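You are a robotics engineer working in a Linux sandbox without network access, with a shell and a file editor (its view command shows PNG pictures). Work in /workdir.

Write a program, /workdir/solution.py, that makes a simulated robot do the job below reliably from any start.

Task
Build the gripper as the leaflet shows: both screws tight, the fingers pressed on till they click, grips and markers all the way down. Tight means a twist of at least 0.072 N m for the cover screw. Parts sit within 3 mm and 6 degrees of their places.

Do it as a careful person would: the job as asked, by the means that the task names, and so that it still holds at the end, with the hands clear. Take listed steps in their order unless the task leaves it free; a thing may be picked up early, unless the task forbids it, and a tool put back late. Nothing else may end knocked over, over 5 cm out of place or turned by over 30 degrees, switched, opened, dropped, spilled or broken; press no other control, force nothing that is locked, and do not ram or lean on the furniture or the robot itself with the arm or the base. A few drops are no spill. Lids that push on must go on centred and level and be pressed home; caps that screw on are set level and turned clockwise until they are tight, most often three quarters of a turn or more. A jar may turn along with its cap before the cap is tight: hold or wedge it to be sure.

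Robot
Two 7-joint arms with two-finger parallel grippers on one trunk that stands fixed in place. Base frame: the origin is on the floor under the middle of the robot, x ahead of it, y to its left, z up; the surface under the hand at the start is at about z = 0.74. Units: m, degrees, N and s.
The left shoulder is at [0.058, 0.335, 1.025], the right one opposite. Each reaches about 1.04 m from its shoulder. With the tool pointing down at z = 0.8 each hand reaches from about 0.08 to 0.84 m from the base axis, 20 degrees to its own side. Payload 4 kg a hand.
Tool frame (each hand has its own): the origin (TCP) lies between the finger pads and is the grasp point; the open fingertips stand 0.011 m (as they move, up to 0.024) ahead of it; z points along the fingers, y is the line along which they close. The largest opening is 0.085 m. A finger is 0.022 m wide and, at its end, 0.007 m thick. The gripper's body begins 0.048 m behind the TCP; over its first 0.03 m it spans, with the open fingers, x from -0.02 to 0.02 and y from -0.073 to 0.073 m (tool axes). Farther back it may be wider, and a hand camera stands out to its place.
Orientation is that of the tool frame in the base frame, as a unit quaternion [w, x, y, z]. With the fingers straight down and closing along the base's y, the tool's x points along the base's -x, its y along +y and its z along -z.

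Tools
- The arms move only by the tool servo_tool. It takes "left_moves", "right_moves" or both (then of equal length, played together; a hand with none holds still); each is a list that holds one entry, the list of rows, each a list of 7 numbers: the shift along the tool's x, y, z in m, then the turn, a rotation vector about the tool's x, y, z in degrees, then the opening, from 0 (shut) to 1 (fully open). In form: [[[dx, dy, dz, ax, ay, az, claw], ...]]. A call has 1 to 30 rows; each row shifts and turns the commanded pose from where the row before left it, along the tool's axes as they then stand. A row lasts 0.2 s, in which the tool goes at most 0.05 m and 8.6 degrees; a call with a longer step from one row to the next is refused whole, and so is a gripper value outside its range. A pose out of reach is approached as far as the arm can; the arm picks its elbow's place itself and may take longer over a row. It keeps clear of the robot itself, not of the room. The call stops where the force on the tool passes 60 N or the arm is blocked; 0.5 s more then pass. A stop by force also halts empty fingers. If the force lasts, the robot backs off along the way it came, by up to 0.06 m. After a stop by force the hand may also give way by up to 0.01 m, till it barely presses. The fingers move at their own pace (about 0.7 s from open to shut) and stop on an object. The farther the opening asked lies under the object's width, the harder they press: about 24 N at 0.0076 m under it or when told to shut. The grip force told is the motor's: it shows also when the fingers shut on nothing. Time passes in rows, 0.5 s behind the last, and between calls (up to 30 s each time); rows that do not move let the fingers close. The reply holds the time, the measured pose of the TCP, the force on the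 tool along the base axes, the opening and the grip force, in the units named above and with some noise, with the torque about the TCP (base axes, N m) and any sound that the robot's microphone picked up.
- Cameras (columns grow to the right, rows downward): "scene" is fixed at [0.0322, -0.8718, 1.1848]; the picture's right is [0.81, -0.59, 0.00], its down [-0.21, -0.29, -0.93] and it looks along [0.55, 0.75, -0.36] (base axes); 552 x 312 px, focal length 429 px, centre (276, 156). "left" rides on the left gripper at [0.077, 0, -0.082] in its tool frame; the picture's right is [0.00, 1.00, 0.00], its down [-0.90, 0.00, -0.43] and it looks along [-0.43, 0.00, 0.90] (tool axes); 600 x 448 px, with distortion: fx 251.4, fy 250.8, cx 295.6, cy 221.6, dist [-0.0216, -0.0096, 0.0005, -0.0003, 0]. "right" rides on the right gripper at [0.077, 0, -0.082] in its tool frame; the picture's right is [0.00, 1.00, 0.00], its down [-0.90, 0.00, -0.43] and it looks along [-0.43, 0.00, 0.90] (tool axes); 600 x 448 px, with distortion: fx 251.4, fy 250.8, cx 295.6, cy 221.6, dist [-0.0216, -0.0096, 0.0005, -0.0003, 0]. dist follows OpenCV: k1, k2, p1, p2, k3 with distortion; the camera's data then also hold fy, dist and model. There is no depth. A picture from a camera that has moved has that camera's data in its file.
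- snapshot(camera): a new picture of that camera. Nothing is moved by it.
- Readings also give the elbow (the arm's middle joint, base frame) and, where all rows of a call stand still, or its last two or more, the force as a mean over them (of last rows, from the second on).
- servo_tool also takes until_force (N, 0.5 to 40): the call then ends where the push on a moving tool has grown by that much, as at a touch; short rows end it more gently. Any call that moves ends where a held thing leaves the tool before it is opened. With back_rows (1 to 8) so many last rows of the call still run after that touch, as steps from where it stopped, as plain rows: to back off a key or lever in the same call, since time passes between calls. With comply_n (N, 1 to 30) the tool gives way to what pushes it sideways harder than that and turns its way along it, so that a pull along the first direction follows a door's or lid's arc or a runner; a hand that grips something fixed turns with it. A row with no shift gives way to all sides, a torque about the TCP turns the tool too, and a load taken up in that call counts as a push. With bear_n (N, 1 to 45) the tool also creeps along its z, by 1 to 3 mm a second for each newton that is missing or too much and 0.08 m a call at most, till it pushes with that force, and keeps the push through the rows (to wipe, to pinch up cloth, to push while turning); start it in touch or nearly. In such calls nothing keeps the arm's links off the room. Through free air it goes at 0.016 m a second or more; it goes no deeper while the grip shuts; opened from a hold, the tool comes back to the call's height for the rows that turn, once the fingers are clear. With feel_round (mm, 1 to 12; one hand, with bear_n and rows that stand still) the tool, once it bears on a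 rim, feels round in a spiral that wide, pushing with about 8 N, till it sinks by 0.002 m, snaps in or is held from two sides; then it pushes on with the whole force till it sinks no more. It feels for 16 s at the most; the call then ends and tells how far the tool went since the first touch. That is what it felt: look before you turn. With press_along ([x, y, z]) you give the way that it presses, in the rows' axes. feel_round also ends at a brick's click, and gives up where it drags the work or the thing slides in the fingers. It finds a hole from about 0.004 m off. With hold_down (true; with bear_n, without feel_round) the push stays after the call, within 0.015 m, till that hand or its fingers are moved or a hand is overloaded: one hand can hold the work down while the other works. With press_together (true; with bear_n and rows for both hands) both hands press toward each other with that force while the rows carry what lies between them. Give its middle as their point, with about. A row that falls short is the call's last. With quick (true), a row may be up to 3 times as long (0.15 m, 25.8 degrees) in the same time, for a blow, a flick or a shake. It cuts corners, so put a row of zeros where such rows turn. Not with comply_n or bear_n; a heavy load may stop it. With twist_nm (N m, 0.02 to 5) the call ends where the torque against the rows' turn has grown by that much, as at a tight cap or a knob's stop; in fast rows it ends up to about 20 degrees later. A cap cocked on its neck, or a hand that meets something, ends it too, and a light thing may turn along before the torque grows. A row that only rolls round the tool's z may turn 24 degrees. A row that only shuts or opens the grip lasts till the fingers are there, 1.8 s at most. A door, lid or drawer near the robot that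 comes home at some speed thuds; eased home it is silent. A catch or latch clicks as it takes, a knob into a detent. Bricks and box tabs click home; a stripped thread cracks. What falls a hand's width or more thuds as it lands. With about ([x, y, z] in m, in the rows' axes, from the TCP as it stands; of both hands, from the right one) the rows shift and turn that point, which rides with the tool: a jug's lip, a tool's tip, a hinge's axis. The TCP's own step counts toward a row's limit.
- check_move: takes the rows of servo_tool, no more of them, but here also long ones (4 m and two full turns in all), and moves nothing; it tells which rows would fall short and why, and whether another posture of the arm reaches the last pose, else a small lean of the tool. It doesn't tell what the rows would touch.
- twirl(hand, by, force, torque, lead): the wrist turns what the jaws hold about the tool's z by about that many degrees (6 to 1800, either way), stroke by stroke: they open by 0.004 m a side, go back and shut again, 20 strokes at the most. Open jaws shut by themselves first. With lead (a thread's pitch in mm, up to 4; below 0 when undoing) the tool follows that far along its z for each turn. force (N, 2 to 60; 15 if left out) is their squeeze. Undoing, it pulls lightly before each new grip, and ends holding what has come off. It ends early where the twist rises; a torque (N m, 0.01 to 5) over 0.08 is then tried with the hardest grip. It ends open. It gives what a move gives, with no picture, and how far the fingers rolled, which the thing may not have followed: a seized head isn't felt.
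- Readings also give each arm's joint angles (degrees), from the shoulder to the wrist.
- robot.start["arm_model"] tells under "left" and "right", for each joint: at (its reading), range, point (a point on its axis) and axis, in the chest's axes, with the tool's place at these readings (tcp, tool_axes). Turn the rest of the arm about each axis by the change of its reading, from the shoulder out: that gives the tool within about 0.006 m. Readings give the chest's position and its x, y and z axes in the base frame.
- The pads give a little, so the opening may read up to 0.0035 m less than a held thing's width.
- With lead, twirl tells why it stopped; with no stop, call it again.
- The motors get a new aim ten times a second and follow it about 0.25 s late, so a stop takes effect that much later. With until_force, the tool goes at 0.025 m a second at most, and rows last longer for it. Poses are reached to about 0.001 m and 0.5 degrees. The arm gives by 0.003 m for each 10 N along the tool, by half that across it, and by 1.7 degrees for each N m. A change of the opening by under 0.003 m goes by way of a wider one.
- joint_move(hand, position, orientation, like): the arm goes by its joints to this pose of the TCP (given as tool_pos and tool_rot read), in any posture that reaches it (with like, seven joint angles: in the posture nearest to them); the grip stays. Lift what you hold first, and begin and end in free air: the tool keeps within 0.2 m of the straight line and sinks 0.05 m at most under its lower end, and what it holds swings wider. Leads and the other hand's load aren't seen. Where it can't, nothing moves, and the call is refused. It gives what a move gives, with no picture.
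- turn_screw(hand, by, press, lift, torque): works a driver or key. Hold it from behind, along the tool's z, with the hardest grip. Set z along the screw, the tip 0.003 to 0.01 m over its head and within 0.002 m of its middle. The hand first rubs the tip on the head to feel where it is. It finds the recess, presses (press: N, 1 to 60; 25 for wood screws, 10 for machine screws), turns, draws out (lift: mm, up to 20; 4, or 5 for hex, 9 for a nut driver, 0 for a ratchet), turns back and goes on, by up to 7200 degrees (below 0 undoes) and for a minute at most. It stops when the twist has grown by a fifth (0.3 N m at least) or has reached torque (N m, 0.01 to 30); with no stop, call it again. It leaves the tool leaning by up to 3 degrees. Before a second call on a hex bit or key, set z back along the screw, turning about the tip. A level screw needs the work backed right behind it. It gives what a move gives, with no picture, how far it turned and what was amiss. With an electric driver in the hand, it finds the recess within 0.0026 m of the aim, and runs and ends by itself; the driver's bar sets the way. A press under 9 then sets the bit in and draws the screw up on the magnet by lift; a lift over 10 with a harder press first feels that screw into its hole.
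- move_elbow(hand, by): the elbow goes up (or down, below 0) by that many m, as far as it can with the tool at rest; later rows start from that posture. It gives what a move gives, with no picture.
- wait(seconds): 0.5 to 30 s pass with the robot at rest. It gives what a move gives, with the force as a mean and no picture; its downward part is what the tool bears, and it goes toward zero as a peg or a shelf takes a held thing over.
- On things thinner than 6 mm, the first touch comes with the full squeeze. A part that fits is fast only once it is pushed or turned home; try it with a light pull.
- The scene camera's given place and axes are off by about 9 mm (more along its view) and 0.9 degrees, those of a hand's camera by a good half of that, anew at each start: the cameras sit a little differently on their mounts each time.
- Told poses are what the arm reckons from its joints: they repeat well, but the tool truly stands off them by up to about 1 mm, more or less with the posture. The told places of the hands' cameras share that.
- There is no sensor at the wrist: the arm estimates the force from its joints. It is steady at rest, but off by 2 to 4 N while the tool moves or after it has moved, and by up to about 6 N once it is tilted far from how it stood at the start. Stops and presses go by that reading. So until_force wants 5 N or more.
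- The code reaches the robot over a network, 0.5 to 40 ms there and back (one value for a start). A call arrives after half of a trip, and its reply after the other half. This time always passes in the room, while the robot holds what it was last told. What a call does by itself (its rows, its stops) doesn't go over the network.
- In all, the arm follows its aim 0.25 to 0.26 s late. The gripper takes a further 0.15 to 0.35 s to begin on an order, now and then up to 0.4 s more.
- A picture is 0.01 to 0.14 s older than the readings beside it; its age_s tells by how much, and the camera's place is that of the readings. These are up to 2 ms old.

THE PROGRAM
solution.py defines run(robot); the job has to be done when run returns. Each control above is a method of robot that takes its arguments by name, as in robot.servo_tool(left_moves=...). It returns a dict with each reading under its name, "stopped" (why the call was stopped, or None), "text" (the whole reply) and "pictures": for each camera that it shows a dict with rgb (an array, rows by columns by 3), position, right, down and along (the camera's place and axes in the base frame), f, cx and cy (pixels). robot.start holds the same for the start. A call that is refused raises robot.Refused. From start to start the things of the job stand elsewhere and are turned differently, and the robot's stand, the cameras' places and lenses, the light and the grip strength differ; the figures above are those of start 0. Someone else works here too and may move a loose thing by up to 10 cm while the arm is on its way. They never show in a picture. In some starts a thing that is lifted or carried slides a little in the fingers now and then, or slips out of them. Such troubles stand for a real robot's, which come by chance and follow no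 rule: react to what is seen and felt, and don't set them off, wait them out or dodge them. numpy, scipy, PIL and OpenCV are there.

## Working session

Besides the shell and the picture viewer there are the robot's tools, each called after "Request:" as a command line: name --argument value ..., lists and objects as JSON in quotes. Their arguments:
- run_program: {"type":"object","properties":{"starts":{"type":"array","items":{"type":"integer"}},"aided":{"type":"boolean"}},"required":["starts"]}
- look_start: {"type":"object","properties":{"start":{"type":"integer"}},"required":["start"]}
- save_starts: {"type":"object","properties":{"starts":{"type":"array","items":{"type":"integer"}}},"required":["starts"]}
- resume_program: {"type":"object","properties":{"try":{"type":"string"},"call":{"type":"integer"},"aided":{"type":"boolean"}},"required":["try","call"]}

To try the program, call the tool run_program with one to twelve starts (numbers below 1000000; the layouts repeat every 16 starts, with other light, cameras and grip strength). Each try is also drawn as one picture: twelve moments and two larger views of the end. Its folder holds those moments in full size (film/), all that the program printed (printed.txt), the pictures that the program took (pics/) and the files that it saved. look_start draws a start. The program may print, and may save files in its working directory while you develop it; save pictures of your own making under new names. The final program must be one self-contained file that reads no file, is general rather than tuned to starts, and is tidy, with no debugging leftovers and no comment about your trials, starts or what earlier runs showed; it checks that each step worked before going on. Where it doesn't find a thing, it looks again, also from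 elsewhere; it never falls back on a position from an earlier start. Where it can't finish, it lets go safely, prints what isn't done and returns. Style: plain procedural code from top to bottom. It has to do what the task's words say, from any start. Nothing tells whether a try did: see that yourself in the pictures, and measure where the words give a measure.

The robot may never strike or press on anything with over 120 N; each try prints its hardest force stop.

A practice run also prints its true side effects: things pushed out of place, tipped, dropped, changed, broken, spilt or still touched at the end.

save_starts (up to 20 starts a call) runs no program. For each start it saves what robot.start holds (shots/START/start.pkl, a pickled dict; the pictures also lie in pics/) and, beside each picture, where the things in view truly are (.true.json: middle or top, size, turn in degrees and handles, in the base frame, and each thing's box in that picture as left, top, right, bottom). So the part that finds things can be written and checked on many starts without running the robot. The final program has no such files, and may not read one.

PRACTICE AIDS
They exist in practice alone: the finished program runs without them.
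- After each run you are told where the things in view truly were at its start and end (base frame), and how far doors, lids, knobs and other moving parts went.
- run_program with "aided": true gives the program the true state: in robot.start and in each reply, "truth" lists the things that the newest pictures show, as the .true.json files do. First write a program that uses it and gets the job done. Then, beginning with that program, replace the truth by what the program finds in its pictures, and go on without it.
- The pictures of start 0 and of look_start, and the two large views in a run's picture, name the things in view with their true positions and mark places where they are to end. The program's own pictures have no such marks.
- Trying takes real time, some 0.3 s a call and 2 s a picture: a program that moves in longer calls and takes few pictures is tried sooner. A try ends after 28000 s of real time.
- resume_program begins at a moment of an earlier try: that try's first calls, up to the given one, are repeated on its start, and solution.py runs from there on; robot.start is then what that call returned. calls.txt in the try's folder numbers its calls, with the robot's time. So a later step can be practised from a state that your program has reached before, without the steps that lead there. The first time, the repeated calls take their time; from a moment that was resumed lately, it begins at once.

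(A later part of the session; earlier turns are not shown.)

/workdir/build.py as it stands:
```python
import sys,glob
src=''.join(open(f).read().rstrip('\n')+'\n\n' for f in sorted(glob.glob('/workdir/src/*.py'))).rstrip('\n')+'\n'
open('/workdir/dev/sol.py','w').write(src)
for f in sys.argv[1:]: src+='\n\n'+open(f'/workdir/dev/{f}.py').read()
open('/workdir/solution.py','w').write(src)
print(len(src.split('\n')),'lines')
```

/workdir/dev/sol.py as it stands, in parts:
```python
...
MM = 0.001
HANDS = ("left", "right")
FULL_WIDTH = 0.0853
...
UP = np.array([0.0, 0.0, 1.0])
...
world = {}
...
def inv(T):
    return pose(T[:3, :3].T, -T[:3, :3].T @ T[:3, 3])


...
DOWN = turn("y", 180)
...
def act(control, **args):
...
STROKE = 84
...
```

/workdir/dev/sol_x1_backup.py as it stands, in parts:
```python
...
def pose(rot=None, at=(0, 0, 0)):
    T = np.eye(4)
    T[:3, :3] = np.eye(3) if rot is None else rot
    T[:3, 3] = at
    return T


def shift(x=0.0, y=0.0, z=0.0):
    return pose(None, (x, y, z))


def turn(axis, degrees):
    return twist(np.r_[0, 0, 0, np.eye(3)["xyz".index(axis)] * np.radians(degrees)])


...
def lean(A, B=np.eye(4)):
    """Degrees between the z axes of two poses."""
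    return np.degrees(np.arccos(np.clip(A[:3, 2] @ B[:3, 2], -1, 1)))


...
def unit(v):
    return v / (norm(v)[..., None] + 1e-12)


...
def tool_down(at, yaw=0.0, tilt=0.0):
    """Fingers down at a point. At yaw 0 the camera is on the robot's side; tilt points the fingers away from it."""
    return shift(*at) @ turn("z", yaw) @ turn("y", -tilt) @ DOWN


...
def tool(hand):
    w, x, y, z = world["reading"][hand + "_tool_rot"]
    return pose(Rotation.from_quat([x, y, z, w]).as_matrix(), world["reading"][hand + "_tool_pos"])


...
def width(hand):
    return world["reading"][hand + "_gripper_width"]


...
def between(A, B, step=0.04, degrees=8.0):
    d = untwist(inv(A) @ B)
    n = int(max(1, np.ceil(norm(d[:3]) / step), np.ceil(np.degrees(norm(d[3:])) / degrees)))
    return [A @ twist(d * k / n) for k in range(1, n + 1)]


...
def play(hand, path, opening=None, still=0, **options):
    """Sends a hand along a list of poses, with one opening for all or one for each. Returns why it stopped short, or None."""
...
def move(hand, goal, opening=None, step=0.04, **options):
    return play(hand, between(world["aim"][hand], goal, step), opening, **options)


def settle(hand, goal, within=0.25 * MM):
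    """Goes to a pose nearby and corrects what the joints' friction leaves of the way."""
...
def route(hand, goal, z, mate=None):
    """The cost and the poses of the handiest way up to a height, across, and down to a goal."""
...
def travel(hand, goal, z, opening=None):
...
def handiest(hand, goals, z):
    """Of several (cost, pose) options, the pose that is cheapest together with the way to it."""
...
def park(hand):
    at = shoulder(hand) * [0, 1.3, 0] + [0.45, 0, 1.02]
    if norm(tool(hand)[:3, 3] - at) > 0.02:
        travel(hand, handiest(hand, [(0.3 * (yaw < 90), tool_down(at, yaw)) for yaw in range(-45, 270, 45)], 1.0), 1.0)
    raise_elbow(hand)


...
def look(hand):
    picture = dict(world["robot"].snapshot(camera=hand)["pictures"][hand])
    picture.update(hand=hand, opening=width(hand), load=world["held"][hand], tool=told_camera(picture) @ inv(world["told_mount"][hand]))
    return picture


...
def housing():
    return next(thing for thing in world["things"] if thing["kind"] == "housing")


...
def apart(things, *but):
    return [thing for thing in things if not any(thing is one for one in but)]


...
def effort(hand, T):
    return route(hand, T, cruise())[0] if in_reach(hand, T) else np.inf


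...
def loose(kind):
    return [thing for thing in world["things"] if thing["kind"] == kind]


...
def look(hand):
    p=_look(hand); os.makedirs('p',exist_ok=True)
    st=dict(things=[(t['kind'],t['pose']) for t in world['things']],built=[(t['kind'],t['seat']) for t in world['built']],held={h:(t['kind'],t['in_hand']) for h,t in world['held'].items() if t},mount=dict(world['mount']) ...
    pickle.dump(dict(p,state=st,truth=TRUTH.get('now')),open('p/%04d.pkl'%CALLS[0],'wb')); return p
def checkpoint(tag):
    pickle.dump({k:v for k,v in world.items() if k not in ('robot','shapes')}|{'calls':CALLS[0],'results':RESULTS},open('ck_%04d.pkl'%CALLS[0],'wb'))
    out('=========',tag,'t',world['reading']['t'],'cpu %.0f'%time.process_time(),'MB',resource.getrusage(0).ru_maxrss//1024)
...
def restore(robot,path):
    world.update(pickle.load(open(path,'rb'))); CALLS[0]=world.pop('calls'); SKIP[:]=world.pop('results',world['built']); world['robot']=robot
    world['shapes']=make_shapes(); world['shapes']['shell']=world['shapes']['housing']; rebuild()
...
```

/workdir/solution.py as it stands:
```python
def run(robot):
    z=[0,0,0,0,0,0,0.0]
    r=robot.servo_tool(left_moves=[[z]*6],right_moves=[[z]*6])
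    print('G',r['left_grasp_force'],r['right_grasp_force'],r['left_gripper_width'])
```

Request:
run_program --starts '[0,2,3,5,6,7]' --aided true

```text
start 0: the program ran to its end; ended at 3 s after 1 calls; force stops 0; side effects: none; picture: runs/031_start0/film.png
truly, at the start (base frame, m): gripper housing middle [0.379, -0.022, 0.764], turned 112.0 degrees; servo middle [0.588, 0.139, 0.762], turned -103.0 degrees; pinion middle [0.499, -0.485, 0.745], turned -69.0 degrees; jaw rack middle [0.777, 0.074, 0.757], turned -170.0 degrees; jaw rack middle [0.662, -0.314, 0.757], turned 35.0 degrees; slotted cover middle [0.545, 0.012, 0.744], turned -86.0 degrees; finger grip middle [0.391, 0.106, 0.75], turned -43.0 degrees; finger marker middle [0.421, -0.133, 0.747], turned -39.0 degrees; finger grip middle [0.626, -0.11, 0.752], turned 95.0 degrees; finger marker middle [0.683, -0.191, 0.749], turned -16.0 degrees; cover screw middle [0.592, -0.263, 0.75], turned -119.0 degrees; cover screw middle [0.572, -0.146, 0.75], turned 37.0 degrees; gripper finger middle [0.725, 0.247, 0.765], turned -105.0 degrees; gripper finger middle [0.563, -0.194, 0.767], turned -118.0 degrees; leaflet middle [0.867, -0.183, 0.873], turned -90.0 degrees; cross screwdriver middle [0.641, -0.448, 0.755], turned 177.0 degrees
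truly, at the end (base frame, m): gripper housing middle [0.379, -0.022, 0.764], turned 112.0 degrees; servo middle [0.588, 0.139, 0.762], turned -103.0 degrees; pinion middle [0.499, -0.485, 0.745], turned -69.0 degrees; jaw rack middle [0.777, 0.074, 0.757], turned -170.0 degrees; jaw rack middle [0.662, -0.314, 0.757], turned 35.0 degrees; slotted cover middle [0.545, 0.012, 0.744], turned -86.0 degrees; finger grip middle [0.391, 0.106, 0.75], turned -43.0 degrees; finger marker middle [0.421, -0.133, 0.747], turned -39.0 degrees; finger grip middle [0.626, -0.11, 0.752], turned 95.0 degrees; finger marker middle [0.683, -0.191, 0.749], turned -16.0 degrees; cover screw middle [0.592, -0.263, 0.75], turned -119.0 degrees; cover screw middle [0.572, -0.146, 0.75], turned 37.0 degrees; gripper finger middle [0.725, 0.247, 0.765], turned -105.0 degrees; gripper finger middle [0.563, -0.194, 0.767], turned -118.0 degrees; leaflet middle [0.867, -0.183, 0.873], turned -90.0 degrees; cross screwdriver middle [0.641, -0.448, 0.755], turned 177.0 degrees
G 19.7 19.4 0.0

start 2: the program ran to its end; ended at 3 s after 1 calls; force stops 0; side effects: none; picture: runs/031_start2/film.png
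truly, at the start (base frame, m): gripper housing middle [0.616, -0.11, 0.766], turned 5.0 degrees; servo middle [0.691, 0.109, 0.762], turned -51.0 degrees; pinion middle [0.365, 0.005, 0.743], turned -134.0 degrees; jaw rack middle [0.551, 0.139, 0.757], turned -54.0 degrees; jaw rack middle [0.429, -0.278, 0.756], turned 162.0 degrees; slotted cover middle [0.685, 0.233, 0.744], turned 100.0 degrees; finger grip middle [0.492, 0.06, 0.752], turned 153.0 degrees; finger marker middle [0.411, -0.342, 0.747], turned 101.0 degrees; finger grip middle [0.506, -0.144, 0.752], turned -15.0 degrees; finger marker middle [0.668, 0.025, 0.749], turned 132.0 degrees; cover screw middle [0.598, 0.032, 0.75], turned -116.0 degrees; cover screw middle [0.48, -0.11, 0.75], turned 84.0 degrees; gripper finger middle [0.62, -0.021, 0.767], turned -131.0 degrees; gripper finger middle [0.698, -0.23, 0.767], turned 73.0 degrees
truly, at the end (base frame, m): gripper housing middle [0.616, -0.11, 0.766], turned 5.0 degrees; servo middle [0.691, 0.109, 0.762], turned -51.0 degrees; pinion middle [0.365, 0.005, 0.743], turned -134.0 degrees; jaw rack middle [0.551, 0.139, 0.757], turned -54.0 degrees; jaw rack middle [0.429, -0.278, 0.756], turned 162.0 degrees; slotted cover middle [0.685, 0.233, 0.744], turned 100.0 degrees; finger grip middle [0.492, 0.06, 0.752], turned 153.0 degrees; finger marker middle [0.411, -0.342, 0.747], turned 101.0 degrees; finger grip middle [0.506, -0.144, 0.752], turned -15.0 degrees; finger marker middle [0.668, 0.025, 0.749], turned 132.0 degrees; cover screw middle [0.598, 0.032, 0.75], turned -116.0 degrees; cover screw middle [0.48, -0.11, 0.75], turned 84.0 degrees; gripper finger middle [0.62, -0.021, 0.767], turned -131.0 degrees; gripper finger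 middle [0.698, -0.23, 0.767], turned 73.0 degrees
G 22.1 23.2 0.0

start 3: the program ran to its end; ended at 3 s after 1 calls; force stops 0; side effects: none; picture: runs/031_start3/film.png
truly, at the start (base frame, m): gripper housing middle [0.603, -0.081, 0.766], turned -96.0 degrees; servo middle [0.479, 0.124, 0.762], turned -161.0 degrees; pinion middle [0.431, -0.096, 0.743], turned -72.0 degrees; jaw rack middle [0.419, 0.05, 0.756], turned 176.0 degrees; jaw rack middle [0.372, -0.285, 0.755], turned -167.0 degrees; slotted cover middle [0.561, 0.107, 0.744], turned 96.0 degrees; finger grip middle [0.642, 0.135, 0.752], turned 78.0 degrees; finger marker middle [0.534, -0.056, 0.749], turned 62.0 degrees; finger grip middle [0.686, 0.142, 0.752], turned 60.0 degrees; finger marker middle [0.542, -0.318, 0.749], turned 64.0 degrees; cover screw middle [0.54, -0.014, 0.75], turned -67.0 degrees; cover screw middle [0.674, -0.036, 0.75], turned 175.0 degrees; gripper finger middle [0.69, 0.326, 0.765], turned 127.0 degrees; gripper finger middle [0.752, 0.232, 0.767], turned 87.0 degrees
truly, at the end (base frame, m): gripper housing middle [0.603, -0.081, 0.766], turned -96.0 degrees; servo middle [0.479, 0.124, 0.762], turned -161.0 degrees; pinion middle [0.431, -0.096, 0.743], turned -72.0 degrees; jaw rack middle [0.419, 0.05, 0.756], turned 176.0 degrees; jaw rack middle [0.372, -0.285, 0.755], turned -167.0 degrees; slotted cover middle [0.561, 0.107, 0.744], turned 96.0 degrees; finger grip middle [0.642, 0.135, 0.752], turned 78.0 degrees; finger marker middle [0.534, -0.056, 0.749], turned 62.0 degrees; finger grip middle [0.686, 0.142, 0.752], turned 60.0 degrees; finger marker middle [0.542, -0.318, 0.749], turned 64.0 degrees; cover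 screw middle [0.54, -0.014, 0.75], turned -67.0 degrees; cover screw middle [0.674, -0.036, 0.75], turned 175.0 degrees; gripper finger middle [0.69, 0.326, 0.765], turned 127.0 degrees; gripper finger middle [0.752, 0.232, 0.767], turned 87.0 degrees
G 32.8 34.3 0.0

start 5: the program ran to its end; ended at 3 s after 1 calls; force stops 0; side effects: none; picture: runs/031_start5/film.png
truly, at the start (base frame, m): gripper housing middle [0.562, -0.163, 0.766], turned 90.0 degrees; servo middle [0.46, -0.266, 0.76], turned -67.0 degrees; pinion middle [0.794, -0.154, 0.745], turned -44.0 degrees; jaw rack middle [0.833, 0.216, 0.756], turned -105.0 degrees; jaw rack middle [0.714, -0.188, 0.757], turned 168.0 degrees; slotted cover middle [0.591, 0.109, 0.744], turned 140.0 degrees; finger grip middle [0.607, 0.235, 0.75], turned -17.0 degrees; finger marker middle [0.687, -0.358, 0.749], turned 128.0 degrees; finger grip middle [0.635, -0.089, 0.752], turned -2.0 degrees; finger marker middle [0.681, -0.136, 0.749], turned 86.0 degrees; cover screw middle [0.387, -0.254, 0.748], turned -20.0 degrees; cover screw middle [0.5, -0.394, 0.75], turned -107.0 degrees; gripper finger middle [0.705, -0.016, 0.767], turned 74.0 degrees; gripper finger middle [0.447, -0.127, 0.765], turned -158.0 degrees
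truly, at the end (base frame, m): gripper housing middle [0.562, -0.163, 0.766], turned 90.0 degrees; servo middle [0.46, -0.266, 0.76], turned -67.0 degrees; pinion middle [0.794, -0.154, 0.745], turned -44.0 degrees; jaw rack middle [0.833, 0.216, 0.756], turned -105.0 degrees; jaw rack middle [0.714, -0.188, 0.757], turned 168.0 degrees; slotted cover middle [0.591, 0.109, 0.744], turned 140.0 degrees; finger grip middle [0.607, 0.235, 0.75], turned -17.0 degrees; finger marker middle [0.687, -0.358, 0.749], turned 128.0 degrees; finger grip middle [0.635, -0.089, 0.752], turned -2.0 degrees; finger marker middle [0.681, -0.136, 0.749], turned 86.0 degrees; cover screw middle [0.387, -0.254, 0.748], turned -20.0 degrees; cover screw middle [0.5, -0.394, 0.75], turned -107.0 degrees; gripper finger middle [0.705, -0.016, 0.767], turned 74.0 degrees; gripper finger middle [0.447, -0.127, 0.765], turned -158.0 degrees
G 26.4 26.4 0.0

start 6: the program ran to its end; ended at 3 s after 1 calls; force stops 0; side effects: none; picture: runs/031_start6/film.png
truly, at the start (base frame, m): gripper housing middle [0.586, -0.069, 0.766], turned -175.0 degrees; servo middle [0.617, 0.064, 0.762], turned -55.0 degrees; pinion middle [0.717, -0.276, 0.745], turned 20.0 degrees; jaw rack middle [0.565, -0.181, 0.757], turned 2.0 degrees; jaw rack middle [0.425, -0.255, 0.756], turned -169.0 degrees; slotted cover middle [0.363, 0.082, 0.742], turned -151.0 degrees; finger grip middle [0.364, -0.015, 0.75], turned -33.0 degrees; finger marker middle [0.526, -0.239, 0.749], turned -144.0 degrees; finger grip middle [0.511, -0.138, 0.752], turned -25.0 degrees; finger marker middle [0.671, -0.181, 0.749], turned 44.0 degrees; cover screw middle [0.602, -0.367, 0.75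], turned -3.0 degrees; gripper finger middle [0.427, -0.102, 0.765], turned 157.0 degrees; gripper finger middle [0.722, -0.149, 0.767], turned -14.0 degrees; cross screwdriver middle [0.668, -0.429, 0.755], turned -167.0 degrees
truly, at the end (base frame, m): gripper housing middle [0.586, -0.069, 0.766], turned -175.0 degrees; servo middle [0.617, 0.064, 0.762], turned -55.0 degrees; pinion middle [0.717, -0.276, 0.745], turned 20.0 degrees; jaw rack middle [0.565, -0.181, 0.757], turned 2.0 degrees; jaw rack middle [0.425, -0.255, 0.756], turned -169.0 degrees; slotted cover middle [0.363, 0.082, 0.742], turned -151.0 degrees; finger grip middle [0.364, -0.015, 0.75], turned -33.0 degrees; finger marker middle [0.526, -0.239, 0.749], turned -144.0 degrees; finger grip middle [0.511, -0.138, 0.752], turned -25.0 degrees; finger marker middle [0.671, -0.181, 0.749], turned 44.0 degrees; cover screw middle [0.602, -0.367, 0.75], turned -3.0 degrees; gripper finger middle [0.427, -0.102, 0.765], turned 157.0 degrees; gripper finger middle [0.722, -0.149, 0.767], turned -14.0 degrees; cross screwdriver middle [0.668, -0.429, 0.755], turned -167.0 degrees
G 32.9 33.0 0.0

start 7: the program ran to its end; ended at 3 s after 1 calls; force stops 0; side effects: none; picture: runs/031_start7/film.png
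truly, at the start (base frame, m): gripper housing middle [0.679, -0.226, 0.766], turned 13.0 degrees; servo middle [0.691, 0.133, 0.762], turned -127.0 degrees; pinion middle [0.732, -0.402, 0.745], turned -179.0 degrees; jaw rack middle [0.437, -0.027, 0.756], turned 114.0 degrees; jaw rack middle [0.445, -0.299, 0.756], turned 84.0 degrees; slotted cover middle [0.599, -0.068, 0.744], turned -100.0 degrees; finger grip middle [0.52, 0.037, 0.752], turned 122.0 degrees; finger marker middle [0.47, -0.133, 0.749], turned 6.0 degrees; finger grip middle [0.699, -0.09, 0.752], turned -94.0 degrees; finger marker middle [0.557, -0.23, 0.749], turned 167.0 degrees; cover screw middle [0.69, -0.384, 0.75], turned 142.0 degrees; cover screw middle [0.469, -0.453, 0.75], turned -54.0 degrees; gripper finger middle [0.704, 0.038, 0.767], turned 53.0 degrees; gripper finger middle [0.771, 0.068, 0.767], turned 69.0 degrees; cross screwdriver middle [0.608, -0.507, 0.755], turned 175.0 degrees; rover battery middle [0.509, -0.68, 0.753], turned -90.0 degrees
truly, at the end (base frame, m): gripper housing middle [0.679, -0.226, 0.766], turned 13.0 degrees; servo middle [0.691, 0.133, 0.762], turned -127.0 degrees; pinion middle [0.732, -0.402, 0.745], turned -179.0 degrees; jaw rack middle [0.437, -0.027, 0.756], turned 114.0 degrees; jaw rack middle [0.445, -0.299, 0.756], turned 84.0 degrees; slotted cover middle [0.599, -0.068, 0.744], turned -100.0 degrees; finger grip middle [0.52, 0.037, 0.752], turned 122.0 degrees; finger marker middle [0.47, -0.133, 0.749], turned 6.0 degrees; finger grip middle [0.699, -0.09, 0.752], turned -94.0 degrees; finger marker middle [0.557, -0.23, 0.749], turned 167.0 degrees; cover screw middle [0.69, -0.384, 0.75], turned 142.0 degrees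; cover screw middle [0.469, -0.453, 0.75], turned -54.0 degrees; gripper finger middle [0.704, 0.038, 0.767], turned 53.0 degrees; gripper finger middle [0.771, 0.068, 0.767], turned 69.0 degrees; cross screwdriver middle [0.608, -0.507, 0.755], turned 175.0 degrees; rover battery middle [0.509, -0.68, 0.753], turned -90.0 degrees
G 24.3 24.7 0.0
```

```bash
cd /workdir
cat > dev/h_x1.py <<'E'
def tr():
    p=look('left')
    return [t for t in TRUTH['now'] if 'screw' in t['name']]
def run(robot):
    robot=Spy(robot); restore(robot,'/workdir/runs/030_start1/ck_0338.pkl')
    world['reading']=robot.wait(seconds=.5)
    for h in HANDS: world['aim'][h]=tool(h)
    world['claw']['left']=0
    T=tr(); out('X',T)
    d=[t for t in T if 'driver' in t['name']][0]; H=tool('left')
    ax=unit(np.array(d['centre'])-H[:3,3]); tip=np.array(d['centre'])+ax*.101; out('X',ax,tip)
    R=pose(Rotation.align_vectors([-UP],[ax])[0].as_matrix())
    head=np.array([.387,-.081,.803])
    goal=shift(*head+[0,0,.012])@R@shift(*-tip)@H
    move('left',shift(z=.015)@goal,still=1); settle('left',goal); T=tr(); out('X',T,f6(tool('left')))
    move('left',shift(z=-.006)@goal,step=.002,still=1,until_force=6); T=tr(); out('X',T,f6(tool('left')))
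    for tq in (.03,.05,.072,.1,.13,.17,.22):
        r=act('turn_screw',hand='left',by=200,press=10,torque=tq)
        T=tr(); out('X',tq,[(t['name'][:7],t['centre'],t['yaw']) for t in T],[(t['centre'],t['yaw']) for t in TRUTH['now'] if 'housing' in t['name']],f6(tool('left')@DOWN),r['left_ft_torque'])
E
python build.py h_base h_x1
```

```text
1741 lines
```

Request:
resume_program --try "030_start1" --call 405 --aided true

```text
start 1: the program crashed; ended at 663 s after 13 calls; force stops 0; side effects: gr driver is still touched; picture: runs/032_start1/film.png
truly, at the start (base frame, m): gripper housing middle [0.495, -0.165, 0.766], turned 170.0 degrees; servo middle [0.621, 0.095, 0.762], turned -140.0 degrees; pinion middle [0.723, 0.032, 0.745], turned -114.0 degrees; jaw rack middle [0.652, -0.097, 0.757], turned -13.0 degrees; jaw rack middle [0.55, -0.453, 0.757], turned 65.0 degrees; slotted cover middle [0.492, 0.109, 0.744], turned -64.0 degrees; finger grip middle [0.905, 0.088, 0.752], turned -150.0 degrees; finger marker middle [0.624, -0.212, 0.749], turned -138.0 degrees; finger grip middle [0.729, -0.066, 0.752], turned 90.0 degrees; finger marker middle [0.742, -0.224, 0.749], turned 114.0 degrees; cover screw middle [0.713, -0.125, 0.75], turned 16.0 degrees; cover screw middle [0.643, -0.053, 0.75], turned 102.0 degrees; gripper finger middle [0.756, -0.28, 0.767], turned 44.0 degrees; gripper finger middle [0.687, 0.161, 0.767], turned -73.0 degrees; cross screwdriver middle [0.738, -0.442, 0.755], turned -156.0 degrees; rover battery middle [0.559, -0.63, 0.753], turned -90.0 degrees
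truly, at the end (base frame, m): gripper housing middle [0.389, -0.021, 0.764], turned -92.0 degrees; servo middle [0.389, -0.021, 0.768], turned -92.0 degrees; jaw rack middle [0.383, -0.014, 0.797], turned -92.0 degrees; jaw rack middle [0.395, -0.027, 0.797], turned 87.0 degrees; slotted cover middle [0.389, -0.02, 0.795], turned -92.0 degrees; finger grip middle [0.905, 0.088, 0.752], turned -150.0 degrees; finger marker middle [0.624, -0.212, 0.749], turned -138.0 degrees; finger grip middle [0.729, -0.066, 0.752], turned 90.0 degrees; finger marker middle [0.742, -0.224, 0.749], turned 114.0 degrees; cover screw middle [0.391, 0.039, 0.797], turned -15.0 degrees; gripper finger middle [0.756, -0.28, 0.767], turned 44.0 degrees; gripper finger middle [0.687, 0.161, 0.767], turned -73.0 degrees; cross screwdriver middle [0.387, -0.082, 0.91], turned 88.0 degrees; rover battery middle [0.559, -0.63, 0.753], turned -90.0 degrees; rover deck middle [0.699, -0.605, 0.748], turned -90.0 degrees; rover wheel middle [0.645, -0.741, 0.772], turned 0.0 degrees
Traceback (most recent call last):
  File "solution.py", line 115, in act
    world["reading"] = getattr(world["robot"], control)(**args)
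                       ~~~~~~~~~~~~~~~~~~~~~~~~~~~~~~~~^^^^^^^^
  File "solution.py", line 1691, in call
    r=getattr(s.robot,name)(**kw); CALLS[0]+=1
Refused: null is not a number from 0 to 20

During handling of the above exception, another exception occurred:

Traceback (most recent call last):
  File "solution.py", line 1739, in run
    r=act('turn_screw',hand='left',by=200,press=10,torque=tq)
  File "solution.py", line 117, in act
    raise Trouble("the robot refused a call: " + str(refusal))
<run_path>.Trouble: the robot refused a call: null is not a number from 0 to 20
```

```bash
cd /workdir; grep X runs/032_start1/log.txt | cut -c1-900; sed -i "s/press=10,torque=tq)/press=10,lift=4,torque=tq)/" dev/h_x1.py; python build.py h_base h_x1
```

```text
340 X [{'name': 'cover screw', 'centre': [0.391, 0.039, 0.797], 'size': [0.009, 0.009, 0.02], 'yaw': -15.0, 'tilt': 0, 'foot_top_z': [0.787, 0.807]}, {'name': 'cover screw', 'centre': [0.387, -0.081, 0.793], 'size': [0.009, 0.009, 0.02], 'yaw': 116.0, 'tilt': 0, 'foot_top_z': [0.783, 0.803]}, {'name': 'cross screwdriver', 'centre': [0.389, -0.087, 0.937], 'size': [0.204, 0.034, 0.031], 'yaw': -110.0, 'tilt': 87, 'foot_top_z': [0.834, 1.04], 'handles': [[0.391, -0.083, 0.994]]}]
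340 X [-0.02356481 -0.06545781 -0.99757705] [ 0.38661995 -0.09361124  0.83624472]
348 X [{'name': 'cover screw', 'centre': [0.391, 0.039, 0.797], 'size': [0.009, 0.009, 0.02], 'yaw': -15.0, 'tilt': 0, 'foot_top_z': [0.787, 0.807]}, {'name': 'cover screw', 'centre': [0.387, -0.081, 0.793], 'size': [0.009, 0.009, 0.02], 'yaw': 116.0, 'tilt': 0, 'foot_top_z': [0.783, 0.803]}, {'name': 'cross screwdriver', 'centre': [0.388, -0.081, 0.916], 'size': [0.204, 0.034, 0.031], 'yaw': 89.0, 'tilt': 91, 'foot_top_z': [0.814, 1.018], 'handles': [[0.388, -0.081, 0.973]]}] 387.40 -80.90 992.20 -126.27 -125.74 -5.35
350 X [{'name': 'cover screw', 'centre': [0.391, 0.039, 0.797], 'size': [0.009, 0.009, 0.02], 'yaw': -15.0, 'tilt': 0, 'foot_top_z': [0.787, 0.807]}, {'name': 'cover screw', 'centre': [0.387, -0.081, 0.793], 'size': [0.009, 0.009, 0.02], 'yaw': 116.0, 'tilt': 0, 'foot_top_z': [0.783, 0.803]}, {'name': 'cross screwdriver', 'centre': [0.387, -0.082, 0.91], 'size': [0.204, 0.034, 0.031], 'yaw': 88.0, 'tilt': 91, 'foot_top_z': [0.808, 1.012], 'handles': [[0.387, -0.082, 0.966]]}] 386.60 -81.70 986.10 -126.27 -125.74 -5.35
1741 lines
```

Request:
resume_program --try "030_start1" --call 405 --aided true

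```text
start 1: the program ran to its end; ended at 885 s after 26 calls; force stops 0; side effects: gr driver is still touched; picture: runs/033_start1/film.png
truly, at the start (base frame, m): gripper housing middle [0.495, -0.165, 0.766], turned 170.0 degrees; servo middle [0.621, 0.095, 0.762], turned -140.0 degrees; pinion middle [0.723, 0.032, 0.745], turned -114.0 degrees; jaw rack middle [0.652, -0.097, 0.757], turned -13.0 degrees; jaw rack middle [0.55, -0.453, 0.757], turned 65.0 degrees; slotted cover middle [0.492, 0.109, 0.744], turned -64.0 degrees; finger grip middle [0.905, 0.088, 0.752], turned -150.0 degrees; finger marker middle [0.624, -0.212, 0.749], turned -138.0 degrees; finger grip middle [0.729, -0.066, 0.752], turned 90.0 degrees; finger marker middle [0.742, -0.224, 0.749], turned 114.0 degrees; cover screw middle [0.713, -0.125, 0.75], turned 16.0 degrees; cover screw middle [0.643, -0.053, 0.75], turned 102.0 degrees; gripper finger middle [0.756, -0.28, 0.767], turned 44.0 degrees; gripper finger middle [0.687, 0.161, 0.767], turned -73.0 degrees; cross screwdriver middle [0.738, -0.442, 0.755], turned -156.0 degrees; rover battery middle [0.559, -0.63, 0.753], turned -90.0 degrees
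truly, at the end (base frame, m): gripper housing middle [0.389, -0.021, 0.764], turned -92.0 degrees; jaw rack middle [0.383, -0.026, 0.797], turned -93.0 degrees; jaw rack middle [0.396, -0.015, 0.797], turned 88.0 degrees; slotted cover middle [0.39, -0.021, 0.795], turned -92.0 degrees; finger grip middle [0.905, 0.088, 0.752], turned -150.0 degrees; finger marker middle [0.624, -0.212, 0.749], turned -138.0 degrees; finger grip middle [0.729, -0.066, 0.752], turned 90.0 degrees; finger marker middle [0.742, -0.224, 0.749], turned 114.0 degrees; cover screw middle [0.391, 0.039, 0.797], turned -15.0 degrees; cover screw middle [0.387, -0.081, 0.793], turned 116.0 degrees; gripper finger middle [0.756, -0.28, 0.767], turned 44.0 degrees; gripper finger middle [0.687, 0.161, 0.767], turned -73.0 degrees; cross screwdriver middle [0.392, -0.059, 0.883], turned 59.0 degrees; rover battery middle [0.559, -0.63, 0.753], turned -90.0 degrees; rover deck middle [0.699, -0.605, 0.748], turned -90.0 degrees; rover wheel middle [0.645, -0.741, 0.772], turned 0.0 degrees
```

```bash
cd /workdir; awk '$1>=350' runs/033_start1/log.txt | cut -c1-420
```

```text
350 X [{'name': 'cover screw', 'centre': [0.391, 0.039, 0.797], 'size': [0.009, 0.009, 0.02], 'yaw': -15.0, 'tilt': 0, 'foot_top_z': [0.787, 0.807]}, {'name': 'cross screwdriver', 'centre': [0.388, -0.082, 0.911], 'size': [0.204, 0.034, 0.031], 'yaw': 85.0, 'tilt': 91, 'foot_top_z': [0.808, 1.013], 'handles': [[0.387, -0.082, 0.967]]}] 386.80 -81.80 986.60 -126.27 -125.74 -5.35
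351    > turned: 5.0
351    > stopped: the twist has grown
352 X 0.03 [('cover s', [0.387, -0.081, 0.793], 116.0), ('cross s', [0.382, -0.072, 0.901], 87.0)] [([0.389, -0.021, 0.764], -92.0)] 381.30 -82.60 976.60 4.22 -2.61 78.91 [0.13, -0.02, 0.0]
353    > turned: 0.0
353    > stopped: the bit has slid off the head
354 X 0.05 [('cover s', [0.391, 0.039, 0.797], -15.0), ('cover s', [0.387, -0.081, 0.793], 116.0), ('cross s', [0.386, -0.071, 0.899], 66.0)] [([0.389, -0.021, 0.764], -92.0)] 381.20 -81.00 974.20 5.70 -2.21 34.81 [-0.06, -0.19, -0.06]
355    > turned: 199.0
355    > stopped: the work gives way under the push
356 X 0.072 [('cover s', [0.387, -0.081, 0.793], 116.0), ('cross s', [0.385, -0.062, 0.884], 100.0)] [([0.389, -0.021, 0.764], -92.0)] 386.40 -71.90 959.70 4.24 -2.57 93.52 [0.0, -0.24, 0.08]
357    > turned: 197.0
358 X 0.1 [('cover s', [0.391, 0.039, 0.797], -15.0), ('cover s', [0.387, -0.081, 0.793], 116.0), ('cross s', [0.39, -0.065, 0.883], 60.0)] [([0.389, -0.021, 0.764], -92.0)] 385.20 -73.10 958.20 6.31 -1.03 -8.38 [-0.04, -0.24, 0.06]
359    > turned: 198.0
360 X 0.13 [('cover s', [0.387, -0.081, 0.793], 116.0), ('cross s', [0.388, -0.062, 0.884], 75.0)] [([0.389, -0.021, 0.764], -92.0)] 385.50 -71.20 959.50 3.78 -3.54 69.50 [-0.01, -0.38, 0.14]
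361    > turned: 199.0
362 X 0.17 [('cover s', [0.391, 0.039, 0.797], -15.0), ('cover s', [0.387, -0.081, 0.793], 116.0), ('cross s', [0.387, -0.068, 0.883], 102.0)] [([0.389, -0.021, 0.764], -92.0)] 388.00 -70.20 959.20 3.01 3.01 -116.14 [-0.2, -0.13, 0.09]
363    > turned: 199.0
364 X 0.22 [('cover s', [0.391, 0.039, 0.797], -15.0), ('cover s', [0.387, -0.081, 0.793], 116.0), ('cross s', [0.392, -0.059, 0.883], 59.0)] [([0.389, -0.021, 0.764], -92.0)] 387.90 -66.50 959.50 3.07 -3.07 47.77 [-0.01, -0.18, 0.05]
```

```bash
cd /workdir
cat > dev/h_x1.py <<'E'
def tr():
    p=look('left')
    return [t for t in TRUTH['now'] if 'screw' in t['name']]
def run(robot):
    robot=Spy(robot); restore(robot,'/workdir/runs/021_start1/ck_0310.pkl')
    world['reading']=robot.wait(seconds=.5)
    for h in HANDS: world['aim'][h]=tool(h)
    world['claw']['right']=.015/FULL_WIDTH; world['claw']['left']=0
    move('right',shift(z=.05)@tool('right'),step=.01); park('right'); play('left',[],.08,still=3); move('left',tool('left')@shift(z=-.06),step=.01); park('left')
    d=loose('screwdriver')[0]; out('X',f6(d['pose']))
    world['things']=apart(world['things'],d); AX=shift(z=0.0155)@turn('y',90)
    for k in range(4):
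        G=min([tool_down((-.03,0,.012+.008),y,t) for y in (0,180) for t in (0,10,-10)],key=lambda G:route('right',d['pose']@G@shift(z=-.08),.92)[0]+effort('right',d['pose']@G)+lean(G,DOWN)/20)
        travel('right',d['pose']@G@shift(z=-.08),.92,.06); p=look('right')
        t=[t for t in TRUTH['now'] if 'driver' in t['name']][0]; out('X',t); d['pose']=shift(*t['centre'][:2],.7395)@turn('z',t['yaw'])
        move('right',d['pose']@G@shift(z=-.05),still=1); move('right',d['pose']@G,step=.005,still=1,until_force=9); play('right',[],0,still=4); out('X w',width('right'))
        inh=inv(tool('right'))@d['pose']@AX
        if not move('right',shift(z=.2)@world['aim']['right'],step=.015): break
        play('right',[],.06,still=4); look('right'); t=[t for t in TRUTH['now'] if 'driver' in t['name']][0]; d['pose']=shift(*t['centre'][:2],.7395)@turn('z',t['yaw'])
    travel('right',handiest('right',[(abs(a+90)/30,shift(x,-.08,1.0)@turn('z',a)@turn('y',90)@inv(inh)) for a in (-90,-60,-120,-45) for x in (.5,.6)],1.0),1.0); look('right')
    A=tool('right')@inh; out('X',f6(A),[t for t in TRUTH['now'] if 'driver' in t['name']])
    best=min([(route('left',A@shift(z=-.18)@turn('z',a),1.0)[0],a) for a in (0,180)]); out('X',best); L=A@turn('z',best[1])
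    travel('left',L@shift(z=-.18),1.0,FULL_WIDTH); look('left'); move('left',L@shift(z=-.065),step=.01,still=2,until_force=9); look('left'); play('left',[],0,still=4); out('X w',width('left'))
    play('right',[],.06,still=3); move('right',shift(z=.06)@world['aim']['right'],step=.01); park('right')
    inl=inv(tool('left'))@A; look('left'); checkpoint('handed'); pickle.dump(inl,open('inl.pkl','wb'))
    screw=world['built'][-2]; S=housing()['pose']@screw['seat']; out('X',f6(S),f6(inl))
    travel('left',handiest('left',[(0,tool_down(S[:3,3]+[0,0,.02+.166+.03],y)) for y in range(0,360,30)],1.08),1.08); look('left'); checkpoint('over')
    out('X',[(t['name'],t['centre'],t['yaw'],t.get('tilt'),t.get('handles')) for t in TRUTH['now'] if 'screw' in t['name']],f6(tool('left')@DOWN))
E
python build.py h_base h_x1
```

```text
1750 lines
```

Request:
resume_program --try "021_start1" --call 377 --aided true

```text
start 1: the program ran to its end; ended at 659 s after 28 calls; force stops 0; side effects: gr driver is still touched; picture: runs/034_start1/film.png
truly, at the start (base frame, m): gripper housing middle [0.495, -0.165, 0.766], turned 170.0 degrees; servo middle [0.621, 0.095, 0.762], turned -140.0 degrees; pinion middle [0.723, 0.032, 0.745], turned -114.0 degrees; jaw rack middle [0.652, -0.097, 0.757], turned -13.0 degrees; jaw rack middle [0.55, -0.453, 0.757], turned 65.0 degrees; slotted cover middle [0.492, 0.109, 0.744], turned -64.0 degrees; finger grip middle [0.905, 0.088, 0.752], turned -150.0 degrees; finger marker middle [0.624, -0.212, 0.749], turned -138.0 degrees; finger grip middle [0.729, -0.066, 0.752], turned 90.0 degrees; finger marker middle [0.742, -0.224, 0.749], turned 114.0 degrees; cover screw middle [0.713, -0.125, 0.75],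 turned 16.0 degrees; cover screw middle [0.643, -0.053, 0.75], turned 102.0 degrees; gripper finger middle [0.756, -0.28, 0.767], turned 44.0 degrees; gripper finger middle [0.687, 0.161, 0.767], turned -73.0 degrees; cross screwdriver middle [0.738, -0.442, 0.755], turned -156.0 degrees; rover battery middle [0.559, -0.63, 0.753], turned -90.0 degrees
truly, at the end (base frame, m): gripper housing middle [0.389, -0.021, 0.764], turned -92.0 degrees; servo middle [0.389, -0.021, 0.768], turned -92.0 degrees; jaw rack middle [0.383, -0.014, 0.797], turned -92.0 degrees; jaw rack middle [0.395, -0.027, 0.797], turned 87.0 degrees; slotted cover middle [0.389, -0.021, 0.795], turned -92.0 degrees; finger grip middle [0.905, 0.088, 0.752], turned -150.0 degrees; finger marker middle [0.624, -0.212, 0.749], turned -138.0 degrees; finger grip middle [0.729, -0.066, 0.752], turned 90.0 degrees; finger marker middle [0.742, -0.224, 0.749], turned 114.0 degrees; cover screw middle [0.391, 0.039, 0.797], turned -15.0 degrees; cover screw middle [0.387, -0.081, 0.793], turned 116.0 degrees; gripper finger middle [0.756, -0.28, 0.767], turned 44.0 degrees; gripper finger middle [0.687, 0.161, 0.767], turned -73.0 degrees; cross screwdriver middle [0.391, -0.084, 0.932], turned 19.0 degrees; rover battery middle [0.559, -0.63, 0.753], turned -90.0 degrees; rover deck middle [0.699, -0.605, 0.748], turned -90.0 degrees
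```

```bash
cd /workdir; grep -E " X |>" runs/034_start1/log.txt | cut -c1-420; tail -2 runs/034_start1/calls.txt; ls runs/034_start1
```

```text
314    > right hand out of reach, approached as far as the arm can: row 1
318    > left hand out of reach, approached as far as the arm can: row 1
318 X 734.35 -444.00 739.34 0.02 0.11 -154.84
320 X {'name': 'cross screwdriver', 'centre': [0.738, -0.442, 0.755], 'size': [0.204, 0.034, 0.031], 'yaw': -156.0, 'tilt': 0, 'foot_top_z': [0.74, 0.771], 'handles': [[0.789, -0.419, 0.755]]}
323 X w 0.0317
326 X 599.40 -79.99 1001.94 69.46 69.47 -68.92 [{'name': 'cross screwdriver', 'centre': [0.599, -0.08, 1.002], 'size': [0.204, 0.034, 0.031], 'yaw': -89.0, 'tilt': 3, 'foot_top_z': [0.985, 1.02], 'handles': [[0.598, -0.024, 1.002]]}]
326 X (0.4, 0)
331 X w 0.0437
335    > right hand out of reach, approached as far as the arm can: row 1
336 X 390.65 -81.93 786.87 0.03 0.15 -59.74 -0.64 1.10 64.19 -0.15 -0.15 -0.31
338 X [('cover screw', [0.391, 0.039, 0.797], -15.0, 0, None), ('cover screw', [0.387, -0.081, 0.793], 116.0, 0, None), ('cross screwdriver', [0.391, -0.084, 0.932], 19.0, 90, [[0.39, -0.084, 0.988]])] 389.80 -82.50 1002.40 0.25 -0.13 -89.84
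404 658.7 s servo_tool
405 658.7 s snapshot
calls.txt
ck_0336.pkl
ck_0338.pkl
film
film.png
inl.pkl
log.txt
p
pics
printed.txt
solution.py
```

```bash
cd /workdir; cat > dev/h_x1.py <<'E'
def tr():
    p=look('left')
    return [t for t in TRUTH['now'] if 'screw' in t['name']]
def run(robot):
    robot=Spy(robot); restore(robot,'/workdir/runs/034_start1/ck_0338.pkl')
    world['reading']=robot.wait(seconds=.5)
    for h in HANDS: world['aim'][h]=tool(h)
    world['claw']['left']=0
    head=np.array([.3872,-.081,.803])
    for tq in (.072,.072,.1,.1,.13,.17,.22):
        H=tool('left'); move('left',pose(tool_down((0,0,0),-90)[:3,:3],H[:3,3]+[0,0,.012]),still=2)
        T=tr(); d=[t for t in T if 'driver' in t['name']][0]; H=tool('left')
        ax=unit(np.array(d['centre'])-H[:3,3]); ax=unit(ax-UP); tip=np.array(d['centre'])+ax*.102; out('X',ax,tip,d['tilt'],width('left'))
        goal=shift(*head+[0,0,.005]-tip)@H
        move('left',shift(z=.005)@goal,still=1); settle('left',goal); T=tr()
        r=act('turn_screw',hand='left',by=200,press=10,lift=4,torque=tq)
        world['aim']['left']=tool('left')
        T=tr(); out('X',tq,[(t['name'][:7],t['centre'],t['yaw']) for t in T],[(t['centre'],t['yaw']) for t in TRUTH['now'] if 'housing' in t['name']],f6(tool('left')@DOWN),r['left_ft_torque'])
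E
python build.py h_base h_x1
```

```text
1740 lines
```

Request:
resume_program --try "034_start1" --call 405 --aided true

```text
start 1: the program ran to its end; ended at 1059 s after 69 calls; force stops 0; side effects: gr driver is still touched; picture: runs/035_start1/film.png
truly, at the start (base frame, m): gripper housing middle [0.495, -0.165, 0.766], turned 170.0 degrees; servo middle [0.621, 0.095, 0.762], turned -140.0 degrees; pinion middle [0.723, 0.032, 0.745], turned -114.0 degrees; jaw rack middle [0.652, -0.097, 0.757], turned -13.0 degrees; jaw rack middle [0.55, -0.453, 0.757], turned 65.0 degrees; slotted cover middle [0.492, 0.109, 0.744], turned -64.0 degrees; finger grip middle [0.905, 0.088, 0.752], turned -150.0 degrees; finger marker middle [0.624, -0.212, 0.749], turned -138.0 degrees; finger grip middle [0.729, -0.066, 0.752], turned 90.0 degrees; finger marker middle [0.742, -0.224, 0.749], turned 114.0 degrees; cover screw middle [0.713, -0.125, 0.75], turned 16.0 degrees; cover screw middle [0.643, -0.053, 0.75], turned 102.0 degrees; gripper finger middle [0.756, -0.28, 0.767], turned 44.0 degrees; gripper finger middle [0.687, 0.161, 0.767], turned -73.0 degrees; cross screwdriver middle [0.738, -0.442, 0.755], turned -156.0 degrees; rover battery middle [0.559, -0.63, 0.753], turned -90.0 degrees
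truly, at the end (base frame, m): gripper housing middle [0.389, -0.022, 0.764], turned -92.0 degrees; servo middle [0.389, -0.021, 0.768], turned -92.0 degrees; jaw rack middle [0.383, -0.02, 0.797], turned -92.0 degrees; jaw rack middle [0.396, -0.022, 0.797], turned 88.0 degrees; slotted cover middle [0.39, -0.023, 0.795], turned -91.0 degrees; finger grip middle [0.905, 0.088, 0.752], turned -150.0 degrees; finger marker middle [0.624, -0.212, 0.749], turned -138.0 degrees; finger grip middle [0.729, -0.066, 0.752], turned 90.0 degrees; finger marker middle [0.742, -0.224, 0.749], turned 114.0 degrees; cover screw middle [0.391, 0.038, 0.797], turned -15.0 degrees; cover screw middle [0.387, -0.082, 0.793], turned 116.0 degrees; gripper finger middle [0.756, -0.28, 0.767], turned 44.0 degrees; gripper finger middle [0.687, 0.161, 0.767], turned -73.0 degrees; cross screwdriver middle [0.392, -0.065, 0.883], turned -57.0 degrees; rover battery middle [0.559, -0.63, 0.753], turned -90.0 degrees; rover deck middle [0.699, -0.605, 0.748], turned -90.0 degrees
```

```bash
cd /workdir; grep -E " X |>" runs/035_start1/log.txt | cut -c1-330
```

```text
341 X [ 0.01127945 -0.01057449 -0.99988047] [ 0.3921505  -0.0850786   0.84101219] 90 0.0336
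346    > turned: 0.0
346    > stopped: the bit has found no recess
347 X 0.072 [('cover s', [0.391, 0.039, 0.797], -15.0), ('cover s', [0.387, -0.081, 0.793], 116.0), ('cross s', [0.377, -0.07, 0.901], -168.0)] [([0.389, -0.021, 0.764], -92.0)] 382.00 -69.60 971.30 4.24 -0.18 176.62 [-0.19, -0.14, -0.02]
349 X [ 0.00992491 -0.01346952 -0.99986002] [ 0.38401234 -0.07237389  0.81101428] 90 0.0336
353    > turned: 0.0
353    > stopped: the bit has found no recess
354 X 0.072 [('cover s', [0.391, 0.038, 0.797], -15.0), ('cover s', [0.387, -0.081, 0.793], 116.0), ('cross s', [0.377, -0.068, 0.901], -177.0)] [([0.389, -0.021, 0.764], -92.0)] 382.50 -67.80 971.40 4.49 -0.54 179.48 [0.07, -0.24, 0.05]
356 X [ 0.00423646 -0.01059115 -0.99993494] [ 0.38443212 -0.0710803   0.81000664] 90 0.0331
365    > turned: 0.0
365    > stopped: the bit has found no recess
366 X 0.1 [('cover s', [0.391, 0.038, 0.797], -15.0), ('cover s', [0.387, -0.082, 0.793], 116.0), ('cross s', [0.379, -0.067, 0.897], 178.0)] [([0.389, -0.022, 0.764], -92.0)] 383.50 -66.50 967.70 4.25 -0.53 177.08 [-0.07, -0.22, 0.13]
368 X [ 0.00141196 -0.01482557 -0.9998891 ] [ 0.38414402 -0.06951221  0.80701131] 90 0.0331
377    > turned: 191.0
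378 X 0.1 [('cover s', [0.391, 0.038, 0.797], -15.0), ('cover s', [0.387, -0.082, 0.793], 116.0), ('cross s', [0.39, -0.07, 0.897], -42.0)] [([0.389, -0.022, 0.764], -92.0)] 386.40 -65.40 967.90 -1.31 -3.21 -53.37 [0.07, -0.4, 0.02]
380 X [ 0.00426008 -0.01349027 -0.99989993] [ 0.38643453 -0.06837601  0.80701021] 90 0.0331
389    > turned: 199.0
390 X 0.13 [('cover s', [0.391, 0.038, 0.797], -15.0), ('cover s', [0.387, -0.082, 0.793], 116.0), ('cross s', [0.39, -0.064, 0.893], 35.0)] [([0.389, -0.022, 0.764], -92.0)] 384.90 -67.70 963.30 0.82 -3.85 37.69 [-0.08, -0.32, 0.06]
392 X [ 0.00710053 -0.01065079 -0.99991807] [ 0.38572425 -0.07008638  0.80300836] 90 0.0331
396    > turned: 199.0
396    > stopped: the bit has left its recess
397 X 0.17 [('cover s', [0.391, 0.038, 0.797], -15.0), ('cover s', [0.387, -0.082, 0.793], 116.0), ('cross s', [0.391, -0.068, 0.893], -34.0)] [([0.389, -0.022, 0.764], -92.0)] 386.10 -64.40 963.50 -1.05 -3.27 -37.69 [-0.17, -0.13, 0.27]
399 X [ 7.02129824e-04 -1.05319474e-02 -9.99944291e-01] [ 0.38707162 -0.06707426  0.80200568] 89 0.0331
406    > turned: 199.0
407 X 0.22 [('cover s', [0.391, 0.038, 0.797], -15.0), ('cover s', [0.387, -0.082, 0.793], 116.0), ('cross s', [0.392, -0.065, 0.883], -57.0)] [([0.389, -0.022, 0.764], -92.0)] 389.10 -60.20 953.70 -1.66 -3.08 -51.58 [-0.18, -0.2, 0.1]
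```

```bash
cd /workdir
ls runs/024_start1; sed -n '/^def run(robot)/,$p' runs/024_start1/solution.py | tail -32 | cut -c1-260
```

```text
calls.txt
film
film.png
log.txt
pics
printed.txt
solution.py
    if SKIP: RESULTS.append(SKIP.pop(0)); return RESULTS[-1]
    checkpoint(step.__name__+' '+(args[0] if args and isinstance(args[0],str) else ''))
    RESULTS.append(_insist(step,*args,**kw)); return RESULTS[-1]
def restore(robot,path):
    world.update(pickle.load(open(path,'rb'))); CALLS[0]=world.pop('calls'); SKIP[:]=world.pop('results',world['built']); world['robot']=robot
    world['shapes']=make_shapes(); world['shapes']['shell']=world['shapes']['housing']; rebuild()
_run=run
def run(robot):
    try: _run(Spy(robot))
    except Exception: out(traceback.format_exc()); print(traceback.format_exc()[-600:])
    out('END t',world['reading']['t'],'cpu %.0f'%time.process_time())
    print('built',len(world['built']),'calls',CALLS[0],'t %.0f'%world['reading']['t'],'troubles',len(NOTE),NOTE[:3])


def run(robot):
    robot=Spy(robot); restore(robot,'/workdir/runs/021_start1/ck_0310.pkl'); hand='right'
    def yaw():
        robot.snapshot(camera=hand); return [t['yaw'] for t in TRUTH['now'] if t['name'] in('cover screw',) and t['centre'][1]<-.05]
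    def back(T): move(hand,T@shift(z=-.003),.015,still=2); move(hand,T,.015,still=2)
    world['reading']=robot.wait(seconds=.5); world['aim'][hand]=start=tool(hand); world['claw'][hand]=.015/FULL_WIDTH
    start=shift(z=.8228-start[2,3])@start; s=start@shift(z=1.2*MM)
    for w in (8,8,8,8,7.3,7.3,6.5,6.5,5.5,5.5,4,4,2,2,0,0,0):
        back(s); play(hand,[],w*MM,still=4); g=world['reading'][hand+'_grasp_force']
        why=play(hand,between(s,s@turn('z',STROKE),degrees=21.1),still=1); play(hand,[],.015,still=1)
        out('X stroke',w,'grip',g,world['reading'][hand+'_contact_force'],why and why[:50],yaw())
    for w,sg in ((0,1),(0,-1),(5.5,1)):
        m=start@turn('z',42); back(m); play(hand,[],w*MM,still=4); T0=tool(hand); f0=np.array(world['reading'][hand+'_mean force']); o=[]; g=world['reading'][hand+'_grasp_force']
        for k in range(18):
            why=play(hand,[world['aim'][hand]@shift(x=sg*.001)],still=3)
            o.append('%.1f/%.1f'%((inv(T0)@tool(hand))[0,3]*1e3,(np.array(world['reading'].get(hand+'_mean force',f0))-f0)@T0[:3,0]))
            if why: o.append(why[:60]); break
        play(hand,[],.015,still=2); out('X side',w,g,' '.join(o),yaw(),[t['centre'] for t in TRUTH['now'] if 'housing' in t['name']])
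```

```bash
cd /workdir; cat > dev/h_x1.py <<'E'
def run(robot):
    robot=Spy(robot); restore(robot,'/workdir/runs/021_start1/ck_0310.pkl'); hand='right'
    def yaw():
        robot.snapshot(camera=hand); return [t['yaw'] for t in TRUTH['now'] if t['name'] in('cover screw',) and t['centre'][1]<-.05]
    def back(T): move(hand,T@shift(z=-.003),.015,still=2); move(hand,T,.015,still=2)
    def tz(): return world['reading'][hand+'_ft_torque'][2]
    world['reading']=robot.wait(seconds=.5); world['aim'][hand]=start=tool(hand); world['claw'][hand]=.015/FULL_WIDTH
    start=shift(z=.8228-start[2,3])@start; s=start@shift(z=1.2*MM)
    for w in (15,15,15,15,4,4,4,4,4,4,4,4,15,15,15,0,0,0,0,0,0,0,0,15,15):
        back(s); play(hand,[],w*MM,still=4); g=world['reading'][hand+'_grasp_force']
        why=play(hand,between(s,s@turn('z',STROKE),degrees=21.1)); a=[tz()]
        for k in range(8): act('wait',seconds=.5); a.append(tz())
        play(hand,[],.015,still=2); b=[tz()]
        for k in range(5): act('wait',seconds=.5); b.append(tz())
        out('X stroke',w,'grip',g,why and why[:20],yaw() if w<10 else '','held',a,'%.3f'%np.mean(a),'open %.3f'%np.mean(b))
E
python build.py h_base h_x1
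```

```text
1737 lines
```

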